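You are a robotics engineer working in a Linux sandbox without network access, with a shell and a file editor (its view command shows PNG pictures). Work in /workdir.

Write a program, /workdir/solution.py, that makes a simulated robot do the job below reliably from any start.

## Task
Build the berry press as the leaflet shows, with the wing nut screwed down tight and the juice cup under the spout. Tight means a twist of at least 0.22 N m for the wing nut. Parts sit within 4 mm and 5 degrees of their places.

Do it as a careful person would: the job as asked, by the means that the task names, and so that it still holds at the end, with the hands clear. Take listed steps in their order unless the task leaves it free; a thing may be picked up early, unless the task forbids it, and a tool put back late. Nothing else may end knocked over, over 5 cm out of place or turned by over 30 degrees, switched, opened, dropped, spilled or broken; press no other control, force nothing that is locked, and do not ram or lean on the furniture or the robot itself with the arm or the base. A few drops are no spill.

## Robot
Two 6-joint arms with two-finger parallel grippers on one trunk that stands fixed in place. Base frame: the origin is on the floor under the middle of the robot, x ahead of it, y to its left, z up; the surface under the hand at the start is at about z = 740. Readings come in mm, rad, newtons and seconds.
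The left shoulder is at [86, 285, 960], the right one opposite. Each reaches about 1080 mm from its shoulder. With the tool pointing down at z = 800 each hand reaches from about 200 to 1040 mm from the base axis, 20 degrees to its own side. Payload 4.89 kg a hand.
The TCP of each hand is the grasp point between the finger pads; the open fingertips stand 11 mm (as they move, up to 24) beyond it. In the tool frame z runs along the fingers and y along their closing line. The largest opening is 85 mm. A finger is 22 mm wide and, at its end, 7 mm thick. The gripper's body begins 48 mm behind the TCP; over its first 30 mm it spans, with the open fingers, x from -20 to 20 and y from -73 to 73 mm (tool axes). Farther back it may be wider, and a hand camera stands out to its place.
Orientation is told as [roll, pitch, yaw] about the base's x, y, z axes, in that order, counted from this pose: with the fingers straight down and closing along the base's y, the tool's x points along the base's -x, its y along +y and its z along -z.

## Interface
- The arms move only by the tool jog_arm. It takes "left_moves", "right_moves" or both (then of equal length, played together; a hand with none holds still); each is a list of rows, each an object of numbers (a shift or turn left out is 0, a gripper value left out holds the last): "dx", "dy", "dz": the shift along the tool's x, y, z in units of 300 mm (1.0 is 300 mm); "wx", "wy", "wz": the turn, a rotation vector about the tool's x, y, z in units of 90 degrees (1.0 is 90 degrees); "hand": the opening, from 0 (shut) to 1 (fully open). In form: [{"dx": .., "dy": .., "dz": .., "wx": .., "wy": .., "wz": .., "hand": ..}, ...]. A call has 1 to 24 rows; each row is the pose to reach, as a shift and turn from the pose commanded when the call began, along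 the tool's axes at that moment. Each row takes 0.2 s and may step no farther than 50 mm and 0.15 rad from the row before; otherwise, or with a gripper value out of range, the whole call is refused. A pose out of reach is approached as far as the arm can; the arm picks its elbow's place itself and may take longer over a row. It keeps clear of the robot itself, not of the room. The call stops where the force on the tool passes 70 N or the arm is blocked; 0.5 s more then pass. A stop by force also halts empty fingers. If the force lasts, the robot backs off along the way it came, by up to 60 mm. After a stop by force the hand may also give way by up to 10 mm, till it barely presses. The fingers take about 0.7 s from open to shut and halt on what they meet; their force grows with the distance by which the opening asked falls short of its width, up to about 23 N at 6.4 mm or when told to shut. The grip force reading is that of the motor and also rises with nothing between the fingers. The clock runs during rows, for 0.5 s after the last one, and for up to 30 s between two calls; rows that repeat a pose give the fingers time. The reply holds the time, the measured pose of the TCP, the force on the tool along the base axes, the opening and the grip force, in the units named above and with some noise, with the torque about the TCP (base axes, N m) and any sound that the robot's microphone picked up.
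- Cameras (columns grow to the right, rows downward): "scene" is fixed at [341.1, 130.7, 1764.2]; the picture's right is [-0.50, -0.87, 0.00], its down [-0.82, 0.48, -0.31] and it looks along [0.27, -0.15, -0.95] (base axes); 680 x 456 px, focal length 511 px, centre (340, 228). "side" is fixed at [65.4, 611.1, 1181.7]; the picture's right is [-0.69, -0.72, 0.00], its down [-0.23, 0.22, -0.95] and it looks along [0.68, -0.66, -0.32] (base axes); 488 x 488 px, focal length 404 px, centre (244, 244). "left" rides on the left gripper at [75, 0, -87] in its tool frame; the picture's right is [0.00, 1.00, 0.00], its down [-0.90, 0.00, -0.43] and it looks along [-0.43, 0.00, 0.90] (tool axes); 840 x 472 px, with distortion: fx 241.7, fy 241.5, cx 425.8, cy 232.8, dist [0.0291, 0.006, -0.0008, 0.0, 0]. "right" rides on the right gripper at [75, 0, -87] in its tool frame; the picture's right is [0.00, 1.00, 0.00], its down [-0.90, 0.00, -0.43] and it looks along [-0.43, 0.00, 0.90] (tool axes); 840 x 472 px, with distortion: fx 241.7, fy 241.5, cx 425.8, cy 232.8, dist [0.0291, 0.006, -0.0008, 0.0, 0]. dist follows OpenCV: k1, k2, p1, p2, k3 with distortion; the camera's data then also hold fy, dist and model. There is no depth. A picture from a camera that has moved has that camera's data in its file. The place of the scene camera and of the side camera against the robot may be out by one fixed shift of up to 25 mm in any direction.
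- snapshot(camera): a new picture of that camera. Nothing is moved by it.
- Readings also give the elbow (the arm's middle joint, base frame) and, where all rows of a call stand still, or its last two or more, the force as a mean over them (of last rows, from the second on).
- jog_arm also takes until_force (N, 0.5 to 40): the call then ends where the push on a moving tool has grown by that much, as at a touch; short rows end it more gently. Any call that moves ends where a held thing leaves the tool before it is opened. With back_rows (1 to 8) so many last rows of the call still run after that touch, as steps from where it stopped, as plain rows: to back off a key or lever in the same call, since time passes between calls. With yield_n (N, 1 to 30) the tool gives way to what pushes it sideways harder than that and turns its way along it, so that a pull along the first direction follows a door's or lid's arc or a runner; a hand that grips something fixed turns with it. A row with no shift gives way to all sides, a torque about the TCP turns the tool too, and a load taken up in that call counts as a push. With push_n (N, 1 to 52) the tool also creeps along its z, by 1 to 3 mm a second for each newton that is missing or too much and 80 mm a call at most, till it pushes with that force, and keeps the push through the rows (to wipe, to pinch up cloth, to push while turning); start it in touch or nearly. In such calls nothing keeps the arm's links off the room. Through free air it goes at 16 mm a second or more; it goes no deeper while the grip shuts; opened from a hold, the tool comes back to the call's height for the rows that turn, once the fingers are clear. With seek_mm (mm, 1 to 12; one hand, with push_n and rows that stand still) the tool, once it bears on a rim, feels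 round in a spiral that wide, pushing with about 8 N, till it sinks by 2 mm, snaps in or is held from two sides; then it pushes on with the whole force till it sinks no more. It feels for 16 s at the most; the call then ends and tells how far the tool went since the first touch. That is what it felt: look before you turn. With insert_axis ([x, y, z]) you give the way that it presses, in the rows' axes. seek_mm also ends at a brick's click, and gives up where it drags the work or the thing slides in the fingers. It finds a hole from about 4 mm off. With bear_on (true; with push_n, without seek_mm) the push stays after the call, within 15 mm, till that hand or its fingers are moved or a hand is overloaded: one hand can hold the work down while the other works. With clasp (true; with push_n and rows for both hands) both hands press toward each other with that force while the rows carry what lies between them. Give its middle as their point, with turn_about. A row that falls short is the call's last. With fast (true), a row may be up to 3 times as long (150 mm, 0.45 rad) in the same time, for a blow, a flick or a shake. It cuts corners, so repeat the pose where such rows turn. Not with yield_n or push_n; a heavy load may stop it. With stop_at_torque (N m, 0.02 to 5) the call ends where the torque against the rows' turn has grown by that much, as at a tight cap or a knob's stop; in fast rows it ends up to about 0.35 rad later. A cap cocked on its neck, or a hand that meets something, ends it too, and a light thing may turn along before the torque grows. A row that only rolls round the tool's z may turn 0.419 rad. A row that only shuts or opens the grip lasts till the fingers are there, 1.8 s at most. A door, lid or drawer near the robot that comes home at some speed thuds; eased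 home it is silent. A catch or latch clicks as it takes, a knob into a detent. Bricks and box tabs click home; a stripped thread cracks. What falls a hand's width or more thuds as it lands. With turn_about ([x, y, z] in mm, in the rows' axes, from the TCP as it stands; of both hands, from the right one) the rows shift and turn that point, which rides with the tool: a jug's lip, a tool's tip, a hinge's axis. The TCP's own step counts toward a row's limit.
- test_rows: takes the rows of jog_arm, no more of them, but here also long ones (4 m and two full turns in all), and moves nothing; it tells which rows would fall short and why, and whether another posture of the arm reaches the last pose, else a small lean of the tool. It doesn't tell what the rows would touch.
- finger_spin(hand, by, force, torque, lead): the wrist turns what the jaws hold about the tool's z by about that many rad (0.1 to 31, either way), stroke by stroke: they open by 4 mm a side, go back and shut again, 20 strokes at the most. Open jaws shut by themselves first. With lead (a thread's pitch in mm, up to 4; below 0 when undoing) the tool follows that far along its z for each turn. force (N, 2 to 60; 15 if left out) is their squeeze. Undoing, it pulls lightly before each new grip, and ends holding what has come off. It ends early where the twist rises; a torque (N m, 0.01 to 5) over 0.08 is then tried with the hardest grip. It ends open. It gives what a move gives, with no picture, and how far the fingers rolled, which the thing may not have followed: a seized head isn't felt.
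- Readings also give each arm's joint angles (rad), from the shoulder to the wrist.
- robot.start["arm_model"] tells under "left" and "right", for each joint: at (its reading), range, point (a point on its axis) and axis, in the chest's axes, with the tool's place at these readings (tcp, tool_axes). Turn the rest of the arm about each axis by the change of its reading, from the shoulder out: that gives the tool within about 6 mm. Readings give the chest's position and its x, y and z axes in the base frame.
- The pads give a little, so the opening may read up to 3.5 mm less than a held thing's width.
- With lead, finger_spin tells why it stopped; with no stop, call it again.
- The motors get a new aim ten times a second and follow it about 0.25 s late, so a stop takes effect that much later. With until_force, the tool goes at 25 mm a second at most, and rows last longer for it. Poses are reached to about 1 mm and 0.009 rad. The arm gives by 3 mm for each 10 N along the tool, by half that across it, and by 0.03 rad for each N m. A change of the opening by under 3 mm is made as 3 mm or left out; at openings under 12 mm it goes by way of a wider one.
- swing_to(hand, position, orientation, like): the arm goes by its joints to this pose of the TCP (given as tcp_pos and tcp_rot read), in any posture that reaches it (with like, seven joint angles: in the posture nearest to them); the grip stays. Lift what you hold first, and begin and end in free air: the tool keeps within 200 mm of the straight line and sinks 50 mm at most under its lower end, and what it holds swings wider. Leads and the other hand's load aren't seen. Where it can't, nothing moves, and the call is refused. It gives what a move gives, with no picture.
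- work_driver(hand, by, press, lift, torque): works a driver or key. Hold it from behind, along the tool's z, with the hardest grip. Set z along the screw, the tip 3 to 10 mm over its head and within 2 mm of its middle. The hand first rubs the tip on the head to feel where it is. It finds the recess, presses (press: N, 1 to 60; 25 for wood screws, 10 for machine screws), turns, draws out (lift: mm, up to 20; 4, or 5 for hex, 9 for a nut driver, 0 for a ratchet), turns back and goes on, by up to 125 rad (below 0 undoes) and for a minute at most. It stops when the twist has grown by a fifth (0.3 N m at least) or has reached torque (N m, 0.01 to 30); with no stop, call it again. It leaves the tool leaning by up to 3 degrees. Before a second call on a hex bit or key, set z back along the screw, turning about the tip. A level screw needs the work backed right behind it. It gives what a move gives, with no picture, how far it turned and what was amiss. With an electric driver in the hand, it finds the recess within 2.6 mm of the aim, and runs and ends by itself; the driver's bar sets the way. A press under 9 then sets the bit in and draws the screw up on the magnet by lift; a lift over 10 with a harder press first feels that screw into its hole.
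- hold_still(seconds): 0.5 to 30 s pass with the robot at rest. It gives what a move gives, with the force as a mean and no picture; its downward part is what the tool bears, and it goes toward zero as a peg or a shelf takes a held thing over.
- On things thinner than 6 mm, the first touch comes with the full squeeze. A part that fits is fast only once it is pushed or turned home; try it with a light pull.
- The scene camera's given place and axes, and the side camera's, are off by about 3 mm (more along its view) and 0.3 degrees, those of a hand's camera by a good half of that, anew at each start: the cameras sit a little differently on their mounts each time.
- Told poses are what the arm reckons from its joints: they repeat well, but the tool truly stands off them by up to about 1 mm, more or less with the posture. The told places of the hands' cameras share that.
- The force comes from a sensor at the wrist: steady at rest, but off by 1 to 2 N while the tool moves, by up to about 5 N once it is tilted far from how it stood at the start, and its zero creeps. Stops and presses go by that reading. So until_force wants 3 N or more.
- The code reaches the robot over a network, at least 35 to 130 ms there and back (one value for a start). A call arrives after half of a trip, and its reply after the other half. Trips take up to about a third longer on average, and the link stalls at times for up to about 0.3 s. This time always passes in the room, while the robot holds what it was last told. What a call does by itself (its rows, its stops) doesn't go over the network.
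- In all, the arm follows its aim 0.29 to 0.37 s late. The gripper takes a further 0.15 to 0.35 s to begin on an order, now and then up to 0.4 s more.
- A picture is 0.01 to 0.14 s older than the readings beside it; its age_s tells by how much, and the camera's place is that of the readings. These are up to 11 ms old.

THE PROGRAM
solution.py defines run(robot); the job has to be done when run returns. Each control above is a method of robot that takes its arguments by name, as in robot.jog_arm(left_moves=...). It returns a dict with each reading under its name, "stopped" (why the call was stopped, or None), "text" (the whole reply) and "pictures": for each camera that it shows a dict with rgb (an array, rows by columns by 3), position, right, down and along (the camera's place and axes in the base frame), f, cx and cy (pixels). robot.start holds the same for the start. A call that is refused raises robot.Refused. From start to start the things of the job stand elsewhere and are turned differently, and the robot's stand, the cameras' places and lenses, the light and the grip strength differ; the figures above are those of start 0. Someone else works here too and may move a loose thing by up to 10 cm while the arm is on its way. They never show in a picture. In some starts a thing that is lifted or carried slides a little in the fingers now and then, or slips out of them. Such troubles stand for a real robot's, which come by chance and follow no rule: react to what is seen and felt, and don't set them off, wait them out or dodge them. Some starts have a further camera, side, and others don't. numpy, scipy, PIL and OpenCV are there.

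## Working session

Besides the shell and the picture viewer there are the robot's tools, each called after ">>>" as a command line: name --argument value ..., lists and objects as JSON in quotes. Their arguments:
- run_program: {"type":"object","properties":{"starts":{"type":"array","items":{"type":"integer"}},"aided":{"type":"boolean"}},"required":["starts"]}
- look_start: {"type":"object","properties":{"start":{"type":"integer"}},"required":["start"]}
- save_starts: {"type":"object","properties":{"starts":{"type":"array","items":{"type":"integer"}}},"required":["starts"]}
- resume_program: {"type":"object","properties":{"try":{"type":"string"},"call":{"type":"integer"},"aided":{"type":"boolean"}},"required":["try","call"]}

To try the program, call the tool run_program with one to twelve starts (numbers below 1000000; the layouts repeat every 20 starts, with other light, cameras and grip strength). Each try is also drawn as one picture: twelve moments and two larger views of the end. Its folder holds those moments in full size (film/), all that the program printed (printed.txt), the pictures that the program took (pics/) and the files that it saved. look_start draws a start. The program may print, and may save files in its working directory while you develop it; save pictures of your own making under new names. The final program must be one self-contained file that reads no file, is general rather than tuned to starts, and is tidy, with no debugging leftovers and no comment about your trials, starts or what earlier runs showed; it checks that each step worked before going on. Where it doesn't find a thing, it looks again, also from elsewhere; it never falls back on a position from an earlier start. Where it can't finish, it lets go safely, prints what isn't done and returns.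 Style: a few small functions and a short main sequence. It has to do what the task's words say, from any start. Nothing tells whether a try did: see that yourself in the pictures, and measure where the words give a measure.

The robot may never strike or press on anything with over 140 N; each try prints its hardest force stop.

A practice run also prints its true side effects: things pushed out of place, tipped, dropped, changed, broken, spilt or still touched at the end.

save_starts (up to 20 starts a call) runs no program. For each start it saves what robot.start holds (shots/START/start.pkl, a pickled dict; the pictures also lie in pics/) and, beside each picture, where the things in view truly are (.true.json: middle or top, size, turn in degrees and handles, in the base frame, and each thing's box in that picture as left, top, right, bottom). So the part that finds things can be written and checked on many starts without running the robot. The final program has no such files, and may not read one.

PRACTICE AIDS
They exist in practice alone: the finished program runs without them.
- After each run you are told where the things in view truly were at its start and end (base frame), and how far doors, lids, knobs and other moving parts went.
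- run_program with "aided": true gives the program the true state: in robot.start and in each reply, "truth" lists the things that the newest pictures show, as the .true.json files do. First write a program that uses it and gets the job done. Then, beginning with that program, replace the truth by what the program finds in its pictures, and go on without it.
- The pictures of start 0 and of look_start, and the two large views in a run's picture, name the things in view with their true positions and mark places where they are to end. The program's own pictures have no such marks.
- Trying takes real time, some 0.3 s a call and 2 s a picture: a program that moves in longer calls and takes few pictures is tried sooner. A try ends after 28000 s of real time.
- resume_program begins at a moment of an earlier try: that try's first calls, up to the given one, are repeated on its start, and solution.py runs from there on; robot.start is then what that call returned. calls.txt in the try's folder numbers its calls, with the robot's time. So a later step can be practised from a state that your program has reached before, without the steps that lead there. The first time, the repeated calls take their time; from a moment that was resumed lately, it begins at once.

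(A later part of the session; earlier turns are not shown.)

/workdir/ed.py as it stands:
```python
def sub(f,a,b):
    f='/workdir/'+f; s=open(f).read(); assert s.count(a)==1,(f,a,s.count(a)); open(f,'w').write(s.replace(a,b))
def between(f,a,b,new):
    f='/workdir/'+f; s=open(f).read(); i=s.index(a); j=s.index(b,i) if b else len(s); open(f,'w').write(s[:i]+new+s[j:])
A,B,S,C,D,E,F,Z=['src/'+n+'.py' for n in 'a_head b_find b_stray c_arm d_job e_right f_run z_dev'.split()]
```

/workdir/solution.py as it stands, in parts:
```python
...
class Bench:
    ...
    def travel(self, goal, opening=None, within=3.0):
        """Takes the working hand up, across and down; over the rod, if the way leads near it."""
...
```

```bash
cd /workdir && cat src/d_job.py
```

```text
# ---------------------------------------------------------------- the bench

class Bench:
    """The two arms, and what is known of the things on the table."""

    def __init__(self, robot):
        self.left, self.right = Arm(robot, "left"), Arm(robot, "right")
        self.arm = self.left  # the one at work
        self.press = self.rack = None
        self.site = None  # where the rod stood when it was first seen
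        self.lost = True  # whether the press has to be searched for
        self.sockets = list(SOCKETS)  # those of the rack that still hold a stave
        self.unset = len(SOCKETS)  # how many staves are not yet in the press
        self.bodies = [cylinder(6, FLOOR, ROD_TOP)]  # what stands on the press and hides it
        self.loose = []  # the loose parts as last seen, as (kind, pose)
        self.vacated = []  # flat places that parts were taken from
        self.delivered = None  # the seat or the pocket that a part was last brought to
        self.misses = []  # poses at which a fallen part could not be taken
        self.tight = False

    def place(self, x, y, z):
        """A point by its offset from the rod and its height over the table."""
        return np.array([self.press[0, 3] + x, self.press[1, 3] + y, TABLE + z])

    def on_leaflet(self, pose):
        """What seems to lie behind the press is a drawing on the leaflet."""
        return (pose[:2, 3] > self.site[:2] + (160, -280)).all()

    def park(self, arm):
        home = frame((480, 540 * arm.side, CLEAR + 30))
        if apart(arm.pose, home) > 10:
            arm.rise(CLEAR)
            arm.move(home)

    def use(self, arm):
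        self.park(self.right if arm is self.left else self.left)
        self.arm = arm

    def travel(self, goal, opening=None, within=3.0):
        """Takes the working hand up, across and down; over the rod, if the way leads near it."""
        arm = self.arm
        near = gap(self.press[:2, 3], arm.pose[:2, 3], goal[:2, 3]) < 190
        tilt = max(norm(tilt_of(arm.pose)), norm(tilt_of(goal)))
        height = max((CLEAR if near else 890) + 150 * max(tilt - 0.45, 0), min(arm.pose[2, 3], goal[2, 3]))
        if arm.origin is not None:
            height = max(height, (CLEAR - 35 if near else 880) + norm(arm.load[:3, 3]))
        arm.rise(height)
        over = shifted(goal, max(height - goal[2, 3], 0) * UP)
        if over[2, 3] > goal[2, 3] + 1:
            arm.move(over, opening=opening)
        arm.move(goal, opening=opening, within=within)

    def hide_press(self, view, pose):
        view.hide(apply(pose, cylinder(95, 74, 76)), TABLE + 50)
        for body in self.bodies:
            view.hide(apply(pose, body))
        if self.lost and self.unset < len(SOCKETS):  # the staves may then stand on any side
            view.hide(apply(pose, cylinder(64, FLOOR + 1, STAVE_TOP)))

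    def track_press(self, view):
        """Fits the press anew in this view."""
        self.lost = False
        self.hide_press(view, self.press)
        guesses = [self.press, slide(view, press_shape, self.press, 5)]
        pose = best_fit(view, press_shape, [fit([view], press_shape, guess, NUDGE) for guess in guesses], 0.5)
        if pose is None:
            self.lost = True
            raise Trouble("the press is not seen where it was")
        self.press = pose

    def overlooks(self):
        """Views of the press from above, each from another side."""
        arm = self.arm
        for turn in (0, 0.9, -0.9):
            if turn or apart(arm.pose, self.press) > 80:
                self.travel(upright(self.place(0, 0, CLEAR - TABLE), arm.bearing(self.press) + turn))
            arm.rise(CLEAR)
            view = arm.look()
            attempt(self.track_press, view)
            if not self.lost:
                yield view
        if self.lost:
            raise Trouble("the press has been moved")


def gap(point, start, end):
    """How near a straight way comes to a point."""
    way = end - start
    return norm(start + way * np.clip((point - start) @ way / max(way @ way, 1e-9), 0, 1) - point)


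def measure_press(bench, calibrate):
    """Fits the press in views from all round; with calibrate, also how the hand's camera sits on its mount."""
    arm, views = bench.arm, []
    for turn, back, z in ((0, 60, 350), (1.1, 30, 285), (-1.1, 30, 285), (-0.1, 20, 285)):
        yaw = arm.bearing(bench.press) + turn
        bench.travel(upright(bench.place(-back * np.cos(yaw), -back * np.sin(yaw), z), yaw), 85)
        views.append(arm.look())
        bench.hide_press(views[-1], bench.press)
    if calibrate:
        arm.mount = np.eye(4)
    bench.press = fit_press(views, bench.press, calibrate)


def locate_press(bench):
    """Searches the table for the press; the first time, both cameras are calibrated on it."""
    bench.use(bench.left)
    for x, y in ((680, 170), (780, 100), (600, 300), (560, 0), (800, 330)):
        bench.left.rise(CLEAR)
        bench.left.move(frame((x, y, CLEAR + 50)), opening=85)
        pose = find_press(bench.left.look(), bench.hide_press)
        if pose is not None:
            break
    else:
        raise Trouble("the press is not in sight")
    bench.press = pose
    measure_press(bench, bench.site is None)
    if bench.site is None:
        bench.use(bench.right)
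        measure_press(bench, True)
        bench.site = bench.place(0, 0, 0)
    bench.lost = False


# ---------------------------------------------------------------- taking a part

def grip_on(kind, pitch):
    """The hand's pose on a part, in the part's frame, when the hand leans back by the pitch."""
    tip, sin, cos = fingertip(kind.width), np.sin(pitch), np.cos(pitch)
    return frame(((9 - tip) * sin, -61 * (kind is HOOP), kind.clear + tip * cos + 8 * sin), (0, -pitch, 0))


def jaw_opening(kind):
    return kind.width + (26 if kind is HOOP else 18)


def hand_points(kind):
    """Points on the outside of the open gripper and its camera, the fingertips first."""
    half, tip = jaw_opening(kind) / 2, fingertip(kind.width)
    rims = [(9, half, -tip), (9, half + 10, -tip), (11, half + 15, 22 - tip), (12, half + 30, 49 - tip), (40, 70, 70)]
    points = [(x * a, y * b, z) for x, y, z in rims for a in (-1, 0, 1) for b in (-1, 1)]
    return np.array(points + list(product((-100, -55), (-25, 25), (65,))))


def crowding(view, points, obstacles):
    """How deep these points would reach into the obstacles, the tray or the table."""
    red, green, _ = sample(view.image, view.project(points * (1, 1, 0) + (TABLE + 6) * UP)).T ** 2
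    depth = (np.where(red > 1.08 * green, TRAY, TABLE) + 1 - points[:, 2]).clip(0).sum()
    for pose, radius, height in obstacles:
        local = points - pose[:3, 3]
        depth += np.minimum(radius + 6 - norm(local[:, :2], axis=1), height + 4 - local[:, 2]).clip(0).sum()
    return depth


def grips(arm, kind, pose, pitches):
    """The hand poses on the part that the arm reaches, each with how awkward it is."""
    turns = np.arange(0, 2 * np.pi, np.pi / 12)
    if kind is NUT:
        turns = turns[abs(wrap(turns, np.pi)) < 0.55]
    for turn, pitch in product(turns, pitches):
        hand = pose @ upright((0, 0, 0), turn) @ grip_on(kind, pitch)
        if arm.reaches(hand) and arm.reaches(shifted(hand, 60 * UP)):
            askew = abs(wrap(turn, np.pi)) if kind is NUT else 0
            yield hand, 25 * pitch + 3 * abs(yaw_of(hand) - yaw_of(arm.pose)) + 12 * askew


def parts_in_view(bench):
    """A view, and the loose parts in it."""
    view = bench.arm.look()
    bench.hide_press(view, bench.press)
    view.hide(apply(bench.press, cylinder(95, 74, ROD_TOP)))
    parts = [(kind, pose) for kind, pose in find_parts(view) if not bench.on_leaflet(pose)]
    bench.loose = parts + [old for old in bench.loose if all(apart(old[1], pose) > 20 for _, pose in parts)]
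    return view, parts


def locate(bench, kind):
    """Looks for a loose part of this kind: over the tray first, then all round the press.

    A second view from aside has to confirm it. If none stands anywhere, one may lie on its side.
    """
    spots = [(-55, -420), (105, -420), (-55, -270), (105, -270), (-55, -560), (105, -560), (-130, -100)]
    spots = [(x, y, 285) for x, y in spots + [(-100, 120), (100, 150), (-100, 300), (100, 300)]]
    spots += [(x, y, 200) for y in (-300, -450, -600) for x in (-120, 0, 105)]
    seen, bench.loose = [], []
    for x, y, z in spots:
        bench.use(bench.right if y < 0 else bench.left)
        bench.travel(frame(bench.place(x, y, z)), 85)
        view, parts = parts_in_view(bench)
        seen.append(view)
        poses = [pose for found, pose in parts if found is kind]
        if poses:
            bench.travel(frame(bench.place(x - 20, y + np.copysign(70, poses[0][1, 3] - view.tool[1, 3]), z)))
            views = [view, bench.arm.look()]
            for pose in (settle(views, kind, pose) for pose in poses):
                if min(likeness(view, kind, pose) for view in views) > 0.6:
                    return pose
    stand_up(bench, kind, *locate_lying(bench, kind, seen))
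    raise Trouble(f"the {kind.name} had fallen over")


def pick(bench, kind, pose, pitches):
    """Takes up the part seen at this pose, looking ever closer in case it is moved."""
    arm = bench.arm
    yaw = arm.bearing(pose)
    z = 900 if apart(pose, bench.press) > 250 else CLEAR
    bench.travel(upright((*pose[:2, 3], z), yaw) @ frame((45, 0, 0)), 85)
    overhead, parts = parts_in_view(bench)
    pose = min((at for found, at in parts if found is kind), key=lambda at: apart(at, pose), default=pose)
    obstacles = [(at, found.radius, found.height) for found, at in parts if apart(at, pose) > 15]
    obstacles += [(bench.press, 100, 80), (bench.press, 72, ROD_TOP + 20)]
    for look in range(2):
        options = [(cost + crowding(overhead, apply(hand, hand_points(kind)), obstacles), hand)
                   for hand, cost in grips(arm, kind, pose, pitches)]
        if not options:
            raise Trouble(f"the {kind.name} is out of reach")
        hand = min(options, key=lambda option: option[0])[1]
        arm.move(shifted(hand, (58 - kind.clear) * pose[:3, 2]), opening=jaw_opening(kind), within=1.0)
        if look == 0:
            pose = find_again([overhead, arm.look()], kind, pose)
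    if arm.feel(hand, 5):
        arm.move(shifted(arm.pose, 1.5 * UP))
    now = find_again([arm.look()], kind, pose)
    if apart(top_of(kind, now), top_of(kind, pose)) > 5:
        raise Trouble(f"the {kind.name} has moved")
    arm.take(pose, kind.width)
    bench.loose = [part for part in bench.loose if apart(part[1], pose) > 20]
    if norm(tilt_of(pose)) < 0.01 and kind.radius > 40:
        bench.vacated.append(pose)
    if apart(pose, bench.press) < 128 + kind.radius:  # out from under the spout or the rim
        arm.move(shifted(arm.pose, 3 * UP))
        arm.feel(shifted(arm.pose, 25 * (pose - bench.press)[:3, 3] * (1, 1, 0) / apart(pose, bench.press)), 5)
    arm.move(shifted(arm.pose, 25 * pose[:3, 2]), arm.holding((*apply(arm.held, 45 * UP)[:2], LOW), yaw_of(arm.pose)))


def carry(bench, kind, at, yaw):
    """Brings a part to a place; low, where it cannot fall far, unless the press is in the way."""
    arm, rod = bench.arm, bench.press[:2, 3]
    low = arm.holding((*at[:2], LOW), yaw)
    hand = np.vstack([apply(pose, hand_points(kind)) for pose in arm.path([low], 20)])
    if gap(rod, arm.held[:2, 3], at[:2]) < 128 + kind.radius or norm(hand[:, :2] - rod, axis=1).min() < 85:
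        return bench.travel(arm.holding(at, yaw))
    arm.move(low)
    arm.move(arm.holding(at, yaw))


def set_down(bench, hand):
    """Lowers the load at this pose of the hand until it stands, and lets it go."""
    arm = bench.arm
    bench.travel(shifted(hand, 35 * UP), within=0.7)
    for depth in range(2, 21, 3):
        if arm.feel(shifted(hand, -depth * UP), 3.5, 4):
            break
    arm.release(min(arm.width + 16, 85))
    arm.back_off()


def free_place(bench, kind):
    """The roomiest place that both hands reach: before the press, or where a part has been taken from."""
    def room(place):
        return min([apart(place, at) - other.radius - kind.radius for other, at in bench.loose] + [15])

    bench.travel(frame(bench.place(-90, -230, CLEAR - TABLE)), 85)
    parts_in_view(bench)
    return max(bench.vacated[:1] + [frame(bench.place(-150, -95, 0))], key=room)


def fetch(bench, kind, at, heading):
    """Gets a part into a hand that reaches this place; heading gives an arm's yaw there.

    What only the right hand reaches is first set down nearer, if only the left one can deliver it.
    """
    pose = locate(bench, kind)
    choice = PITCHES[2:] if kind is CUP else PITCHES
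    for ferried in (False, True):
        for arm in (bench.right, bench.left):
            pitches = [p for p in choice if arm.reaches(arm.holding(at, heading(arm), inv(grip_on(kind, p))))]
            near = norm(pose[:2, 3] - arm.base[:2]) < (1040 if arm is bench.right else 960)
            if near and any(grips(arm, kind, pose, pitches)):
                bench.use(arm)
                return pick(bench, kind, pose, pitches)
        if ferried:
            raise Trouble(f"neither hand can take the {kind.name} to its place")
        bench.use(bench.right)
        place = free_place(bench, kind)
        pick(bench, kind, pose, PITCHES)
        set_down(bench, bench.right.holding(place[:3, 3], 0))
        pose = bench.right.parted


# ---------------------------------------------------------------- fitting a part

def check_load(bench, kind):
    """Sees how the part lies in the fingers and where the press stands; gives the view."""
    arm = bench.arm
    view = arm.look()
    pose = see_held(view, kind, arm.held)
    if pose is not None:
        arm.load = inv(arm.pose) @ pose
    if kind is not HOOP:
        arm.load[1, 3] = 0
        view.hide(apply(arm.held, cylinder(kind.radius + 1, 0, kind.height)))
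    else:
        for piece in hoop_pieces(0):
            view.hide(apply(arm.held, piece))
    bench.track_press(view)
    return view


def feed(arm, at, yaw, rim, end):
    """Lowers the load past a rim to the end height; where it lands on the rim, tries a little aside."""
    rings = [(0, 0)] + [(r, a) for r, count in ((1.4, 6), (2.8, 10)) for a in np.arange(count) * 2 * np.pi / count]
    for radius, way in rings:
        x, y = at[0] + radius * np.cos(way), at[1] + radius * np.sin(way)
        arm.move(arm.holding((x, y, max(rim + 5, arm.held[2, 3])), yaw), within=0.8)
        for force in (5, 6, 7, 8, 8):
            if not arm.feel(arm.holding((x, y, end), yaw), force) or arm.held[2, 3] < min(end + 10, rim - 4):
                return
            if arm.held[2, 3] > rim - 4:
                break
        arm.move(shifted(arm.pose, 5 * UP))
    raise Trouble("the part does not go in")


def stack(bench, kind, seat):
    """Brings a round part down over the rod, to its seat or as far as the hand can follow it."""
    rim = TABLE + (STAVE_TOP if kind is HOOP else ROD_TOP)
    fetch(bench, kind, bench.place(0, 0, ROD_TOP + 8), lambda arm: arm.bearing(bench.press))
    arm = bench.arm
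    yaw = arm.bearing(bench.press)
    beside = (140 + kind.radius) * np.array([0.77, -0.64])
    carry(bench, kind, apply(bench.press, (*beside, ROD_TOP + 30)), yaw)
    bench.delivered = seat
    arm.move(arm.holding(bench.place(0, 0, ROD_TOP + 30), yaw))
    check_load(bench, kind)
    start = arm.holding(bench.place(0, 0, rim - TABLE + 8), yaw)
    arm.move(start)
    lowest = LOWEST - (start[2, 3] - rim - 8)
    feed(arm, bench.press[:2, 3], yaw, rim, max(TABLE + seat - 1, lowest))
    arm.release(kind.width + 17)


def see_on_rod(view, kind, goal):
    """The pose of a part that sits on the rod at about the goal's height; None if it is not seen there."""
    view.hide(apply(goal, cylinder(6.5, kind.rings[0][1], TABLE + ROD_TOP + 1 - goal[2, 3])))
    shape = part_shape(kind) if kind is NUT else top_shape(kind)
    turns = np.arange(0, np.pi, 0.07) if kind is NUT else [0]
    guesses = [goal @ upright(rise * UP, turn) for rise, turn in product(range(-4, 13, 2), turns)]
    guesses.sort(key=lambda pose: quality(view, shape, pose, 0.15))
    poses = [fit([view], shape, guess, (1, 1, 2, 0.03, 0.03, 0.05 * (kind is NUT))) for guess in guesses[-2:]]
    pose = best_fit(view, shape, poses, 0.35 if kind is NUT else 0.45)
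    return pose if pose is not None and apart(pose, goal) < 3 and norm(tilt_of(pose)) < 0.08 else None


def sightings(bench, kind, seat):
    """The part's poses on the rod, from view after view."""
    for view in bench.overlooks():
        pose = see_on_rod(view, kind, frame(bench.place(0, 0, seat)))
        if pose is not None:
            yield pose


def seated(bench, kind, seat):
    if any(abs(pose[2, 3] - TABLE - seat) < 4 + kind.radius / 15 for pose in sightings(bench, kind, seat)):
        bench.bodies += hoop_pieces(seat) if kind is HOOP else [cylinder(kind.foot + 1, seat, seat + kind.rings[0][1])]
        return True
    return False


def stacked(bench, kind, seat):
    return bench.delivered == seat and seated(bench, kind, seat)


# ---------------------------------------------------------------- the staves

def pocket(number):
    """A stave's pose in this pocket of the press, counted from the spout."""
    return upright((0, 0, 0), number * np.pi / 6) @ upright((POCKET_RADIUS, 0, STAVE_TOP - STAVE[2]), np.pi / 2)


def locate_rack(bench):
    for x, y in ((30, 230), (-80, 290), (110, 290), (0, 150)):
        bench.travel(frame(bench.place(x, y, CLEAR - TABLE + 30)), 85)
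        bench.rack = find_rack(bench.arm.look(), bench.sockets)
        if bench.rack is not None:
            return
    raise Trouble("the rack is not in sight")


def over_stave(pose, hover=28):
    return pose @ frame((0, 0, STAVE[2] + 8 + hover))


def see_racked(bench, socket):
    """Hovers over a socket of the rack, and tells how the stave in it stands; None if none is seen."""
    bench.use(bench.left)
    if bench.rack is None:
        locate_rack(bench)
    bench.travel(over_stave(bench.rack @ frame((*socket, 0))), 28)
    view, shape = bench.arm.look(), rack_shape(bench.sockets)
    bench.rack = best_fit(view, shape, [fit([view], shape, bench.rack, (2, 2, 0, 0, 0, 0.01))], 0.35)
    if bench.rack is None:
        raise Trouble("the rack has moved")
    return see_stave(view, bench.rack @ frame((*socket, 0)), 4, 0.37)


def racked_stave(bench):
    """Hovers over the next stave in the rack and tells how it stands; if that is unclear, the jaws will tell."""
    if not bench.sockets:
        raise Trouble("no stave is left in the rack")
    stave = see_racked(bench, bench.sockets[0])
    return bench.rack @ frame((*bench.sockets[0], 0)) if stave is None else stave


def next_stave(bench):
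    """Hovers over the stave to take: one that has slipped, back into its socket or elsewhere, comes first."""
    if len(bench.sockets) < bench.unset:
        stave = see_racked(bench, [socket for socket in SOCKETS if socket not in bench.sockets][-1])
        for _ in range(3):
            if stave is None:
                stave = attempt(regain_stave, bench)
                let_go(bench)
        if stave is not None:
            return stave
    return racked_stave(bench)


def take_stave(bench, stave, goal):
    """Grips a stave by its top; less deep if the hand will have to lean toward the rod to reach the goal."""
    arm = bench.arm
    leaning = arm.stretch(over_stave(goal, 18)) > arm.STRETCH + 2
    arm.move(over_stave(stave, 24), within=1.0)
    if arm.feel(over_stave(stave, 7 * leaning), 5):
        raise Trouble("the fingers met something beside the stave")
    bench.sockets = [socket for socket in bench.sockets if apart(bench.rack @ frame((*socket, 0)), stave) > 15]
    arm.take(stave, STAVE[1])
    swing = Rotation.from_matrix(arm.load[:3, :3]).as_rotvec()[1]
    arm.load = frame(arm.load[:3, 3] * (1, 0, 1), (0, swing, 0))  # the pads centre it and set it square


def carry_round(bench, goal, yaw):
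    """Carries a stave low, well outside the ring of pockets, to its goal beside one of them."""
    arm, here = bench.arm, bench.arm.held
    low, high = TRAY + 40, TABLE + FLOOR + 18
    first = np.arctan2(*(here - bench.press)[1::-1, 3])
    sweep = wrap(np.arctan2(*(goal - bench.press)[1::-1, 3]) - first)
    (x, y), edge = here[:2, 3], bench.press[1, 3] + 140
    way = [(x, y, low), (x, edge, low), (x, edge, high)] if y > edge + 25 else [(x, y, high)]
    arm.move(arm.holding(way[0], yaw_of(arm.pose)))
    goals = [arm.holding(at, yaw_of(arm.pose)) for at in way[1:]]
    for share in np.linspace(0, 1, int(abs(sweep) / 0.3) + 2):
        angle = first + share * sweep
        at = bench.place(95 * np.cos(angle), 95 * np.sin(angle), high - TABLE)
        goals.append(arm.holding(at, yaw_of(arm.pose) + share * (yaw - yaw_of(arm.pose))))
    arm.move(*goals, arm.holding(goal[:3, 3], yaw))


def sink_stave(arm, at, yaw):
    """Lowers the stave into its pocket, stirring it if it catches in the funnel; tells whether it is in."""
    rim = TABLE + FLOOR
    arm.move(arm.holding((*at, rim + 18), yaw), within=0.9)
    end = arm.holding((*at, LOWEST + arm.load[2, 3]), yaw)
    if arm.feel(end, 5) and arm.held[2, 3] > rim - 6:
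        caught = arm.held[2, 3]
        spiral = [min(a, 2.5) * np.array([np.cos(a), np.sin(a)]) for a in np.arange(1, 19) * np.pi / 6]
        arm.jog([np.r_[aside, -4, 0, 0, 0] for aside in spiral + [(0, 0), (0, 0)]])
        if caught - arm.held[2, 3] < 2.5:
            if abs(caught - rim) < 7:
                arm.load = arm.load @ frame((0, 0, rim - 0.5 - arm.held[2, 3]))
            return False
        arm.feel(shifted(arm.pose, (LOWEST - arm.pose[2, 3]) * UP), 6)
    return arm.held[2, 3] < rim - 4.5


def set_stave(bench, number):
    """Takes a stave, carries it round the press and stands it in a pocket."""
    take_stave(bench, next_stave(bench), bench.press @ pocket(number))
    arm, outside = bench.arm, pocket(number) @ frame((0, -22, 40))
    yaw = wrap(yaw_of(bench.press @ outside), np.pi)
    carry_round(bench, bench.press @ outside, yaw)
    for trial in range(8):
        view = arm.look()
        arm.load = inv(arm.pose) @ see_held_stave(view, arm.held)
        view.hide(apply(arm.held, box(STAVE + 2)))
        bench.track_press(view)
        goal = bench.press @ pocket(number)
        aside = 1.3 * (trial > 1) * np.array([np.cos(2.4 * trial), np.sin(2.4 * trial)])
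        if sink_stave(arm, goal[:2, 3] + aside, yaw + wrap(yaw_of(goal) - yaw, np.pi)):
            bench.delivered = number
            return arm.release(18)
        arm.move(shifted(arm.pose, 24 * UP))
        arm.move(arm.holding((bench.press @ outside)[:3, 3], yaw))
    raise Trouble("the stave does not go in")


def stave_set(bench, number):
    if bench.delivered != number:
        return False
    for view in bench.overlooks():
        goal = bench.press @ pocket(number)
        pose = see_stave(view, goal, 8, 0.55)
        if pose is not None and apart(pose, goal) < 3.5:
            bench.bodies.append(apply(pocket(number) @ frame((0, 0, 22)), box(STAVE + (2, 2, -22))))
            bench.unset -= 1
            return True
    return False


# ---------------------------------------------------------------- the nut and the cup

def screw_down(bench):
    """Turns the nut by half turns until it bears on the washer, then draws it tight."""
    arm = bench.left
    bench.use(arm)
    nut = next(sightings(bench, NUT, SEAT_NUT + 3), None)
    if nut is None:
        raise Trouble("the nut is not seen on the rod")
    last = arm.bearing(bench.press) - np.pi / 2
    yaw = last + (yaw_of(nut) - last - 0.2) % np.pi + 0.2
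    hub = bench.place(0, 0, SEAT_NUT + 28.5)
    arm.move(upright((*hub[:2], CLEAR), yaw), opening=85)
    for stroke in range(20):
        arm.move(upright(hub, yaw), within=0.7)
        zero = arm.twist
        arm.grip(0)
        if abs(arm.width - NUT.width) > 4:
            arm.release(85)
            raise Trouble("the jaws did not close on the hub of the nut")
        turn = np.linspace(0, last - yaw, int((yaw - last) / 0.26) + 2)[1:]
        if arm.jog([np.r_[0, 0, 0, 0, 0, angle] for angle in turn], push_n=3, stop_at_torque=0.12):
            break
        arm.release(85)
        arm.jog([np.r_[0, 0, 0, 0, 0, angle] for angle in np.linspace(0, np.pi, 10)[1:]])
        yaw = last + np.pi
    for _ in range(40):
        if abs(arm.twist - zero) >= TIGHT:
            bench.tight = True
            break
        arm.jog([np.r_[0, 0, 0, 0, 0, -0.03]] * 2)
    arm.release(85)


def screwed_down(bench):
    return bench.tight and seated(bench, NUT, SEAT_NUT)


def cup_place(bench, view):
    """Where the cup belongs, going by the tongue itself."""
    return fit([view], tongue_shape, bench.press, (3, 3, 0, 0, 0, 0)) @ frame((CUP_DISTANCE, 0, TONGUE))


def set_cup(bench):
    """Feels for the tongue with the cup, and slides it in under the spout, close to the stop."""
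    def heading(arm):
        inward = yaw_of(bench.press @ upright((0, 0, 0), np.pi))
        return np.clip(arm.bearing(bench.press), inward - 0.4, inward + 0.4)

    def hand(out, z):
        return bench.arm.holding(apply(goal, (out, 0, z)), heading(bench.arm))

    fetch(bench, CUP, apply(bench.press, (CUP_DISTANCE + 21, 0, 60)), heading)
    arm = bench.arm
    carry(bench, CUP, apply(bench.press, (CUP_DISTANCE + 40, 0, 130)), heading(arm))
    goal = cup_place(bench, check_load(bench, CUP)) @ frame((-1.5, 0, 0))
    arm.move(hand(23, 34), within=0.7)
    if arm.feel(hand(23, 10), 4) or not arm.feel(hand(23, -9), 4, 2):
        raise Trouble("the tongue is not felt where it was seen")
    goal[2, 3] = arm.held[2, 3]
    arm.move(hand(23, 2), within=0.5)
    if not arm.feel(hand(0, 2), 4):
        arm.move(hand(0, 2), within=0.5)
    elif apart(arm.held, goal) > 3:
        arm.move(hand(23, 10))
        raise Trouble("the cup met something on its way in")
    arm.feel(shifted(arm.pose, -6 * UP), 3, 2)
    arm.release(72)
    arm.move(shifted(arm.pose, bench.press[:3, :3] @ (12, 0, 50)))
    arm.move(shifted(arm.pose, bench.press[:3, :3] @ (25, 0, 70)))


def cup_set(bench):
    arm = bench.arm
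    goal = bench.press @ frame((CUP_DISTANCE, 0, TONGUE))
    viewpoint = upright(apply(goal, (40, 0, 160)), arm.bearing(goal))
    if norm((arm.pose - viewpoint)[:3, 3]) > 30:
        bench.travel(viewpoint)
    view, shape = arm.look(), part_shape(CUP)
    view.hide(apply(goal, cylinder(CUP.radius + 1, -1.5, CUP.height)))
    bench.track_press(view)
    goal = cup_place(bench, view)
    pose = best_fit(view, shape, [fit([view], shape, slide(view, shape, goal, 8))], 0.45)
    return pose is not None and apart(pose, goal) < 3
```

```bash
cd /workdir && cat src/e_right.py src/f_run.py; cat build.sh; cat src/z_dev.py
```

```text
# ---------------------------------------------------------------- standing a fallen part up
# The hand and the part are modelled as balls (x, y, z, radius), all else as convex solids.

Grip = namedtuple("Grip", "pose width cost")  # the hand's pose in a fallen part's frame
STAND, BED = (-90, -120, 0), (-135, -100, 0)  # open places by the press, to stand a part and to lay a stave
PLAY = 14  # how much wider than the part the jaws open


def solids(bench, parts=()):
    """What is in the hand's way, with these loose parts, as the planes of convex bodies; floors lie a little low."""
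    press = [cylinder(81, -30, 4), cylinder(46, 0, 55), cylinder(95.5, 53, 75, 8), cylinder(71, 53, FLOOR),
             box((50, 30, 22)) + (100, 0, 51), box((100, 68, -30)) + (120, 0, 3)]
    bodies = [apply(bench.press, body) for body in press + bench.bodies]
    bodies += [box((4000, 4000, -200)) + (TABLE - 1.5) * UP, box((330, 300, -40)) + bench.site + (0, -350, 10.5)]
    bodies += [apply(pose, cylinder(kind.foot, 0, kind.height - 2)) for kind, pose in parts]
    if bench.rack is not None:
        leaflet = apply(frame((190, -220, -12), (0, 0.42, 0)), box((200, 560, 330)) + (100, 0, 0))
        wall = box((2000, 400, 1000)) + (0, 500, -20)
        rack = [leaflet, wall, box((220, 185, -40)) - 1.5 * UP] + [box((33, 21, 24)) + (x, y, 0) for x, y in SOCKETS]
        bodies += [apply(bench.rack, body) for body in rack + [box(STAVE) + (x, y, 0) for x, y in bench.sockets]]
    hulls = [np.unique(ConvexHull(body).equations.round(5), axis=0) for body in bodies]
    return np.array([np.resize(hull, (max(map(len, hulls)), 4)) for hull in hulls])


def gaps(world, balls, among=1):
    """How near each solid comes to the balls; with among=0, each ball to the solids."""
    return ((world[..., :3] @ balls[:, :3].T + world[..., 3:]).max(1) - balls[:, 3]).min(among)


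def placed(pose, balls):
    return np.c_[apply(pose, balls[:, :3]), balls[:, 3]]


def hand_balls(width):
    """The gripper, opened to take this width, and its camera."""
    finger = ((3.5, 3.5, 7.5), (5, 12, 6), (8, 24, 3), (12, 38, 0), (15, 54, 0))
    half = [(x, (width + PLAY) / 2 + radius, z - fingertip(width), radius)
            for radius, z, out in finger for x in {-out, 0, out}]
    half += [(0, 20, 68, 21), (0, 50, 68, 21), (0, 20, 105, 40), (0, 0, 160, 48), (-92, 17, 73, 8), (-77, 0, 90, 25)]
    return np.vstack([half, np.multiply(half, (1, -1, 1, 1))])


def part_balls(kind):
    radius = min(kind.foot, kind.height / 2)
    return np.array([(0, 0, z, radius) for z in np.linspace(-1, 1, 11) * (kind.height / 2 - radius)])


def girth(kind, pose):
    """How far the top of a lying part is from its axis."""
    return abs(pose[2, :2]) @ STAVE[:2] / 2 if kind is PLANK else kind.foot


def fallen_grips(kind, depths=(-4, -2.5, -1, 1, 4, 8, 13)):
    """The ways to hold a part: at various heights, slanted against its axis and more or less deep."""
    if kind is PLANK:
        holds = [(z, width, turn) for z in (45, 33, 17, 0) for width, turn in ((10, 0), (22, np.pi / 2))]
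    else:
        holds = [(4 * (kind in (NUT, CUP)), 71 if kind is NUT else kind.width, np.pi / 2)]
    for (z, width, turn), slant, depth in product(holds, np.radians(np.arange(-90, 91, 6)), depths):
        sin, cos = abs(np.sin(slant)), np.cos(slant)
        if depth * sin + 11 * cos > 2 and (kind.height / 2 - z) * cos + depth < 42:
            pose = upright(z * UP, turn) @ frame(turn=(0, slant, 0)) @ frame((0, 0, fingertip(width) - depth))
            yield Grip(pose, width, 1.4 * max(8 - depth, 0) + 2 * abs(slant))


def equals(kind, pose):
    """The poses in which a part would look the same, each with a cost: it is rather not turned over."""
    turns = (0, np.pi) if kind in (PLANK, NUT) else (0, 0.35, -0.35, np.pi, np.pi + 0.35, np.pi - 0.35)
    flips = (0, np.pi) if kind in (PLANK, SPACER) else (0,)
    return [(pose @ frame(turn=(flip, 0, 0)) @ upright((0, 0, 0), turn), 3 * flip) for flip in flips for turn in turns]


def destinations(bench, kind):
    """Where a fallen part may be put, each with a cost: upright, or else laid out handily in the open."""
    stands = [bench.place(*STAND)] + [pose[:3, 3] for pose in bench.vacated if kind is not PLANK]
    ends = [(upright(at + kind.height / 2 * UP, yaw), 0) for at in stands for yaw in np.arange(12) * np.pi / 6]
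    beds = [bench.place(*BED)] if kind is PLANK else stands
    for at, yaw, roll in product(beds, (0, np.pi if kind is PLANK else -np.pi / 2), np.arange(4) * np.pi / 2):
        pose = lying(at, yaw) @ upright((0, 0, 0), roll)
        ends.append((shifted(pose, girth(kind, pose) * UP), 40))
    return ends


def hindrance(arm, world, hand, width):
    """How awkward a pose of the hand is, with the way to it; infinite if it cannot be had.

    Only on the last stretch, where the hand feels its way, may it come close enough to graze something.
    """
    if hand[2, 2] < 0.46 or not (arm.reaches(hand, 2.8) and arm.reaches(shifted(hand, 100 * UP), 2.8)):
        return np.inf
    balls = np.vstack([placed(hand, hand_balls(width)), np.c_[arm.wrist(hand), (55, 55, 60)]])
    way = [back * hand[:3, 2] for back in (0, 12, 28)] + [BACK * hand[:3, 2] + rise * UP for rise in (0, 35, 80)]
    last, first = (gaps(world, np.vstack([balls + np.r_[step, 0] for step in part])) for part in (way[:2], way[2:]))
    if last.min() < -2 or first.min() < 2:
        return np.inf
    crowded = (7 - np.minimum(first, last)).clip(0).sum() + 25 * (2 - last).clip(0).sum()
    return crowded + 6 * norm(tilt_of(hand)) ** 2 + 2 * abs(yaw_of(hand) - arm.bearing(hand))


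def holds(bench, world, kind, pose, choice):
    """The grips that can be had on a fallen part, as (cost, arm, grip, the part's pose as it takes it), best first."""
    options = [(grip.cost + extra + hindrance(arm, world, start @ grip.pose, grip.width), arm, grip, start)
               for grip, (start, extra), arm in product(choice, equals(kind, pose), (bench.left, bench.right))]
    return sorted((option for option in options if option[0] < np.inf), key=lambda option: option[0])


def plan_righting(bench, world, kind, pose):
    """The best arm and grip for a fallen part, its pose as that grip takes it, and where to put it; or None."""
    ends, least, plan = destinations(bench, kind), np.inf, None
    for cost, arm, grip, start in holds(bench, world, kind, pose, fallen_grips(kind)):
        for end, extra in ends:
            if cost + extra < least:
                total = cost + extra + hindrance(arm, world, end @ grip.pose, grip.width)
                if total < least:
                    least, plan = total, (arm, grip, start, end)
    return plan


def bearings_on(kind, pose):
    """Poses of the shut fingers on top of a fallen part."""
    spots = np.multiply((-0.42, -0.25, 0, 0.25, 0.42) if kind is PLANK else [0], kind.height)
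    for along, yaw, pitch in product(spots, np.arange(12) * np.pi / 6, (-1, -0.75, -0.4, 0, 0.4, 0.75, 1)):
        top = apply(pose, along * UP) + girth(kind, pose) * UP
        yield upright(top, yaw) @ frame(turn=(0, pitch, 0)) @ frame((-9 * np.sign(pitch), 0, fingertip(0)))


def plan_drag(bench, world, kind, pose):
    """The arm, the pose of its shut fingers on a fallen part, and the level shift that gets the part into the open."""
    body, choice, options = placed(pose, part_balls(kind)), list(fallen_grips(kind, [8]))[::2], []
    snug = np.minimum(gaps(world, body), 1) - 1.5
    for far, way in product((24, 48, 80), np.arange(24) * np.pi / 12):
        shift = far * np.array([np.cos(way), np.sin(way), 0])
        if all((gaps(world, body + np.r_[share * shift, 0]) > snug).all() for share in np.linspace(0.1, 1, 10)):
            end = shifted(pose, shift)
            cost = min([hold[0] for hold in holds(bench, world, kind, end, choice)] + [80])
            options.append((cost + 0.08 * norm(end[:3, 3] - bench.place(*BED)) + 15 * misses(bench, end), shift))
    starts = [(arm, hand) for hand, arm in product(bearings_on(kind, pose), (bench.left, bench.right))
              if hindrance(arm, world, hand, -PLAY) < np.inf]
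    for _, shift in sorted(options, key=lambda option: option[0]):
        costs = [sum(hindrance(arm, world, shifted(hand, share * shift), -PLAY) for share in (0, 0.3, 0.6, 1))
                 for arm, hand in starts]
        if min(costs, default=np.inf) < np.inf:
            return (*starts[np.argmin(costs)], shift)
    raise Trouble(f"no hand can get at the fallen {kind.name}")


def drag(bench, world, kind, pose):
    """Presses on a fallen part with the shut fingers, and draws it along."""
    arm, hand, shift = plan_drag(bench, world, kind, pose)
    bench.use(arm)
    bench.travel(hand @ frame((0, 0, BACK)), 0, within=0.8)
    arm.move(hand @ frame((0, 0, 15)), within=0.8)
    if arm.feel(hand @ frame((0, 0, -6)), 4) and norm((arm.pose - hand)[:3, 3]) < 7:
        arm.follow(arm.path([shifted(arm.pose, shift)], 5), push_n=5)
    arm.back_off()


def take_fallen(bench, kind, pose, views, grip):
    """Closes the jaws on a fallen part; tells what the empty hand weighed."""
    arm, off = bench.arm, grip.pose @ frame((0, 0, BACK))
    bench.travel(pose @ off, grip.width + PLAY)
    pose = fit_fallen(views + [arm.look()], kind, pose, (2, 2, 1, 0.02, 0.02, 0.02))
    arm.move(pose @ off, within=0.8)
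    tare = arm.weight
    try:
        if arm.feel(pose @ grip.pose, 5):
            if norm((arm.pose - pose @ grip.pose)[:3, 3]) > 5:
                raise Trouble(f"the fingers met something beside the fallen {kind.name}")
            arm.move(arm.pose @ frame((0, 0, 1)))
        arm.take(pose @ frame(-kind.height / 2 * UP), grip.width)
    except Trouble:
        arm.back_off()
        raise
    arm.load[1, 3] = 0
    return tare


def way_out(bench, world, kind):
    """The short shift that best frees the held part, so that it can be lifted."""
    arm, middle = bench.arm, bench.arm.held @ frame(kind.height / 2 * UP)
    if abs(middle[2, 2]) > 0.85:
        return 30 * middle[:3, 2] * np.sign(middle[2, 2])
    balls = np.vstack([placed(middle, part_balls(kind)), placed(arm.pose, hand_balls(arm.width - PLAY))])

    def scraping(shift):
        way = [shift * far / norm(shift) for far in np.arange(4, norm(shift), 8)]
        way += [shift + z * UP for z in range(4, 100, 8)]
        return sum((2 - gaps(world, balls + np.r_[step, 0])).clip(0).sum() for step in way) + 0.1 * norm(shift)

    return min((far * np.array([np.cos(way), np.sin(way), 0]) + rise * UP
                for far, way, rise in product((0, 20, 45, 75), np.arange(12) * np.pi / 6, (4, 15, 30))), key=scraping)


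def stand_up(bench, kind, pose, views):
    """Takes up a fallen part and stands it in the open, or else lays it out for that; tells how it was left."""
    world = solids(bench, [(other, at) for other, at in bench.loose if apart(at, pose) > other.foot + 8])
    plan = plan_righting(bench, world, kind, pose) if misses(bench, pose) % 3 < 2 else None
    bench.misses.append(pose)
    if plan is None:
        drag(bench, world, kind, pose)
        raise Trouble(f"the fallen {kind.name} first had to be drawn into the open")
    arm, grip, pose, end = plan
    bench.use(arm)
    tare = take_fallen(bench, kind, pose, views, grip)
    arm.feel(shifted(arm.pose, way_out(bench, world, kind)), 8)
    if arm.weight > tare + 3.2:
        arm.feel(arm.origin, 10)
        arm.release(grip.width + PLAY)
        arm.back_off()
        raise Trouble(f"the fallen {kind.name} is caught on something")
    bench.misses.pop()
    arm.origin = end @ frame(-kind.height / 2 * UP) @ inv(arm.load)
    set_down(bench, arm.origin)
    return arm.parted


def misses(bench, pose):
    """How often nothing could be taken at this place."""
    return sum(apart(pose, miss) < 20 for miss in bench.misses)


def locate_lying(bench, kind, seen):
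    """Searches the views for a round part on its side, and looks at the likely ones from closer by."""
    finds = [(lying_score([view], kind, pose) - 0.06 * misses(bench, pose), view, pose)
             for view in seen for pose in find_lying(view, kind) if not bench.on_leaflet(pose)]
    for _, view, pose in sorted(finds, key=lambda find: -find[0])[:5]:
        bench.use(view.arm)
        views = [view]
        for y in (-45, 45):
            z = 940 if apart(pose, bench.press) > 270 else CLEAR
            bench.travel(frame((pose[0, 3] + 25, pose[1, 3] + y, z)), 85)
            views.append(parts_in_view(bench)[0])
            pose = fit(views, fallen_shape(kind), pose, (20, 20, 6, 0.15, 0.15, 0.3), WIDE)
        if lying_score(views, kind, pose) > (0.47 if kind is NUT else 0.6):
            return pose, views
    raise Trouble(f"no {kind.name} is in sight")


def hide_known(bench, view):
    """Marks the press and the staves that are where they belong."""
    view.hide(apply(bench.press, cylinder(97, 74, 76)), TABLE + 60)
    for body in bench.bodies[:1] + bench.bodies[2:]:
        view.hide(apply(bench.press, body + 0.15 * (body - body.mean(0)) * (1, 1, 0)), HIDDEN)
    for x, y in bench.sockets:
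        view.hide(apply(bench.rack, box(STAVE + (6, 6, -18)) + (x, y, 20)), HIDDEN)


def stave_merit(bench, world, views, pose):
    """How well the views show a stave at this pose, its upper end above all, and how well it could rest there."""
    tops = [quality(view, stave_shape, pose @ frame(-STAVE[2] / 2 * UP)) for view in views]
    top = max(np.sum(tops) / (np.count_nonzero(tops) + 1) - 0.4, 0)
    air = gaps(world, placed(pose, part_balls(PLANK)), 0)
    sunk, afloat, on_tray = np.clip(-air - 1, 0, 7).mean(), max(air.min() - 8, 0), pose[1, 3] < bench.site[1] - 185
    return stave_scores(views, pose[None])[0] + top - 0.04 * sunk - 0.02 * afloat - 0.3 * on_tray


def locate_stave(bench):
    """Looks from all round the press for a stave that is neither in the press nor in the rack."""
    bench.use(bench.left)
    locate_rack(bench)
    views, jitter = [], 20 * np.sin(2.4 * len(bench.misses))
    for x, y, yaw in ((70, 290, 0), (-60, 270, 0), (-40, 130, 0), (-75, 0, 0), (-60, -130, 0), (75, -150, 0),
                      (110, -150, -1.5), (130, 20, -1.5), (120, 180, -1.5), (0, 85, -1.5)):
        bench.travel(upright(bench.place(x, y + jitter, CLEAR - TABLE), yaw), 85)
        views.append(bench.arm.look())
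        hide_known(bench, views[-1])
    world = solids(bench)
    finds = [(stave_merit(bench, world, views, pose), pose) for pose in find_fallen(views, bench.place(0, 110, 0))]
    finds = [(merit - 0.06 * misses(bench, pose), pose) for merit, pose in finds if merit > 0.42]
    if not finds:
        raise Trouble("the fallen stave is not in sight")
    return max(finds, key=lambda find: find[0])[1], views


def regain_stave(bench):
    """Stands a fallen stave up, hovers over it and tells how it stands."""
    for _ in range(2):
        pose, views = locate_stave(bench)
        for socket in set(SOCKETS) - set(bench.sockets):
            if pose[2, 2] > 0.98 and apart(bench.rack @ frame((*socket, 0)), pose) < 7:
                bench.sockets.insert(0, socket)
                return racked_stave(bench)
        pose = stand_up(bench, PLANK, pose, views)
        if pose[2, 2] > 0.5:
            bench.use(bench.left)
            pose = upright((*pose[:2, 3], TABLE), wrap(yaw_of(pose), np.pi))
            bench.travel(over_stave(pose), 28)
            pose = see_stave(bench.arm.look(), pose, 8, 0.45)
            if pose is not None:
                return pose
    raise Trouble("the fallen stave does not stay upright")


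# ---------------------------------------------------------------- the job

def let_go(bench):
    """Puts back what the working hand still holds."""
    if bench.arm.origin is not None:
        set_down(bench, bench.arm.origin)


def achieve(bench, do, done, *arguments):
    """Makes several attempts at a step, and tells whether it is then seen to be done."""
    for _ in range(ATTEMPTS):
        if bench.lost:
            attempt(locate_press, bench)
        else:
            attempt(do, bench, *arguments)
            attempt(let_go, bench)
        if not bench.lost and attempt(done, bench, *arguments):
            return True
    return False


def run(robot):
    bench = Bench(robot)
    steps = [("pressing board", stack, stacked, BOARD, FLOOR)]
    steps += [(f"stave {k + 1}", set_stave, stave_set, n) for k, n in enumerate((6, 5, 7, 4, 8, 3, 9, 2, 10, 1, 11, 0))]
    steps += [("hoop", stack, stacked, HOOP, SEAT_HOOP)]
    steps += [(f"spacer {k + 1}", stack, stacked, SPACER, FLOOR + BOARD.height + k * SPACER.height) for k in range(3)]
    steps += [("washer", stack, stacked, WASHER, SEAT_NUT - WASHER.height),
              ("wing nut", stack, stacked, NUT, SEAT_NUT + 10),
              ("tightening the nut", screw_down, screwed_down),
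              ("juice cup", set_cup, cup_set)]
    while steps and achieve(bench, *steps[0][1:]):
        steps.pop(0)
    for arm in (bench.left, bench.right):
        attempt(bench.park, arm)
    print("Not done: " + ", ".join(step[0] for step in steps) if steps else "The press is built.")
#!/bin/bash
# build.sh [final] : concatenates the sources into solution.py
cd /workdir; cat src/[a-f]_*.py > solution.py
[ "$1" = final ] || cat src/z_dev.py >> solution.py
[ -n "$2" ] && cat $2 >> solution.py
python3 -c "import solution" && wc -l solution.py


# ======== dev wrapper ========
import pickle as _pk, time as _time, traceback as _tb
_N = []; _T = []; _V = []; _S = {'n': 0, 't': 0, 'truth': None, 'depth': 0}
_print = print
def _flush(): open('notes.txt', 'w').write('\n'.join(_N) + '\n')
def note(*a): _N.append('%4d %6.1f ' % (_S['n'], _S['t']) + '  ' * _S['depth'] + ' '.join(map(str, a))); _flush()
def print(*a): note('PRINT', *a); _print('%.0f' % _S['t'], *a)
def _f(x):
    if isinstance(x, np.ndarray) and x.shape == (4, 4):
        return '[%.1f %.1f %.1f y%.3f t%.3f,%.3f]' % (*x[:3, 3], yaw_of(x), *tilt_of(x)[:2])
    if isinstance(x, Kind): return x.name
    if isinstance(x, View): return 'v%d' % x.n
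    if isinstance(x, Arm): return x.name
    if isinstance(x, Bench) or callable(x): return ''
    if isinstance(x, (list, tuple)): return '(' + ' '.join(map(_f, x)) + ')'
    if isinstance(x, np.ndarray): return str(x.round(2).tolist()) if x.size < 8 else 'arr'
    if isinstance(x, float): return '%.3f' % x
    return str(x)
class _Proxy:
    def __init__(s, r): s.r = r; s.start = r.start; s.Refused = r.Refused
    def __getattr__(s, k):
        def call(**kw):
            r = getattr(s.r, k)(**kw); _S['n'] += 1; _S['t'] = r.get('time', _S['t'])
            if r.get('truth'): _S['truth'] = r['truth']
            _T.append({a: b for a, b in r.items() if a != 'pictures'})
            if k != 'snapshot':
                n = 'left' if 'left_moves' in kw else 'right'
                extra = ' / '.join(l[:70] for l in r['text'].split('\n') if l.startswith(('heard', 'stopped', 'row', 'fell')))
                if extra: note('!', n, r[n + '_tcp_pos'], 'F', r[n + '_wrist_force'], 'w', r[n + '_grip_width'], extra)
            return r
        return call
def _trace(owner, name, after=None, enter=False):
    fn = owner[name] if isinstance(owner, dict) else getattr(owner, name)
    def w(*a, **k):
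        if enter: note('>', name, *map(_f, a)); _S['depth'] += 1
        try: r = fn(*a, **k)
        finally: _S['depth'] -= enter
        if after: after(r, *a, **k)
        return r
    owner.__setitem__(name, w) if isinstance(owner, dict) else setattr(owner, name, w)
def _true(name, pose):
    ts = [t for t in _S['truth'] or [] if t['name'].startswith(name[:4])]
    if not ts: return ''
    t = min(ts, key=lambda t: norm(np.array(t['centre'][:2]) - pose[:2, 3]))
    return 'TRUE %s t%s' % (t['centre'], t['tilt'])
def _look(v, arm):
    v.n = _S['n']; _V.append(dict(n=v.n, arm=arm.name, pose=arm.pose, width=arm.width, mount=arm.mount, load=arm.load))
def _best(r, view, shape, poses, least):
    q = max([(quality(view, shape, p, .1), i) for i, p in enumerate(poses)], default=(0, None))
    note('fit', _f(view), shape.__name__[:6], '%.2f' % q[0], 'OK' if r is not None else 'NO', '' if q[1] is None else _f(poses[q[1]]))
_G = globals()
_trace(Arm, 'look', _look)
_trace(_G, 'best_fit', _best)
_trace(_G, 'find_parts', lambda r, v: note('parts', _f(v), *['%s%s %.2f' % (k.name[:4], _f(p), likeness(v, k, p)) for k, p in r]))
_trace(_G, 'find_again', lambda r, vs, k, p: note('again', _f(vs), _f(r), '%.2f' % likeness(vs[-1], k, r), _true(k.name, r)))
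_trace(_G, 'locate_press', lambda r, b: note('mounts', _f(b.left.mount), _f(b.right.mount), _f(b.press)))
_trace(_G, 'check_load', lambda r, b, k: note('load', _f(b.arm.load), _f(b.arm.pose @ b.arm.load), _true(k.name, b.arm.pose)))
_trace(Arm, 'take', lambda r, arm, p, w: note('take', _f(arm.pose), 'w', arm.width, 'load', _f(arm.load)))
_trace(Arm, 'release', lambda r, arm, o: note('release', _f(arm.pose)))
def _near(name, pose):
    ts = [t for t in _S['truth'] or [] if t['name'].startswith(name[:4])]
    if not ts: return ''
    t = min(ts, key=lambda t: norm(np.array(t['centre']) - pose[:3, 3]))
    return 'TRUE %s t%s y%s' % (t['centre'], t['tilt'], t.get('yaw'))
def _m(p): return '<%.1f %.1f %.1f az%.2f el%.1f roll%.0f>' % (*p[:3, 3], np.arctan2(p[1, 2], p[0, 2]), np.degrees(np.arcsin(p[2, 2].clip(-1, 1))), np.degrees(np.arctan2(p[2, 0], p[2, 1])))
_trace(_G, 'locate_stave', lambda r, b: note('STRAY', _m(r[0]), '%.2f' % stave_scores(r[1], r[0][None])[0], _f(r[1]), _near('stave', r[0])))
_trace(_G, 'locate_lying', lambda r, b, k, vs: note('LYING', k.name, _m(r[0]), '%.2f' % lying_score(r[1], k, r[0]), _f(r[1]), _near(k.name, r[0])))
_trace(_G, 'plan_righting', lambda r, b, w, k, p: note('PLAN none') if r is None else note('PLAN', r[0].name, 'w', r[1].width, 'c%.0f' % r[1].cost, _f(r[2] @ r[1].pose), '->', _m(r[3]), _f(r[3] @ r[1].pose)))
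_trace(_G, 'plan_drag', lambda r, *a: note('PLAN drag', r[0].name, _f(r[1]), _f(r[2])))
_trace(_G, 'way_out', lambda r, *a: note('out', _f(r)))
_trace(_G, 'stand_up', lambda r, *a: note('left as', _m(r)))
_trace(_G, 'feed', lambda r, arm, *a: note('fed', _f(arm.held)))
_trace(_G, 'achieve', lambda r, *a: note('=' * 8, r), enter=True)
_run = run
def run(robot):
    t0 = _time.time()
    try: _run(_Proxy(robot))
    except Exception: note(_tb.format_exc()); _print(_tb.format_exc()[-600:])
    finally: _pk.dump(_T, open('trace.pkl', 'wb')); _pk.dump(_V, open('views.pkl', 'wb')); _print('sim', _S['t'], 'real', round(_time.time() - t0))
```

```bash
cd /workdir && python3 - <<'E'
from ed import *
sub(D, "        bench.travel(viewpoint)\n", "        bench.travel(viewpoint, 85)\n")
E
cp -r src src_036 && awk 'length>120' src/[a-f]_*.py | wc -l && ./build.sh final && python3 -m pyflakes solution.py 2>&1 | head; grep -n -i "open(\|pickle\|truth\|import " solution.py
```

```text
0
1794 solution.py
python3.13: No module named pyflakes
7:from collections import namedtuple
8:from itertools import combinations, product
10:import cv2
11:import numpy as np
12:from numpy.linalg import inv, norm
13:from scipy.spatial import ConvexHull
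14:from scipy.spatial.transform import Rotation
```

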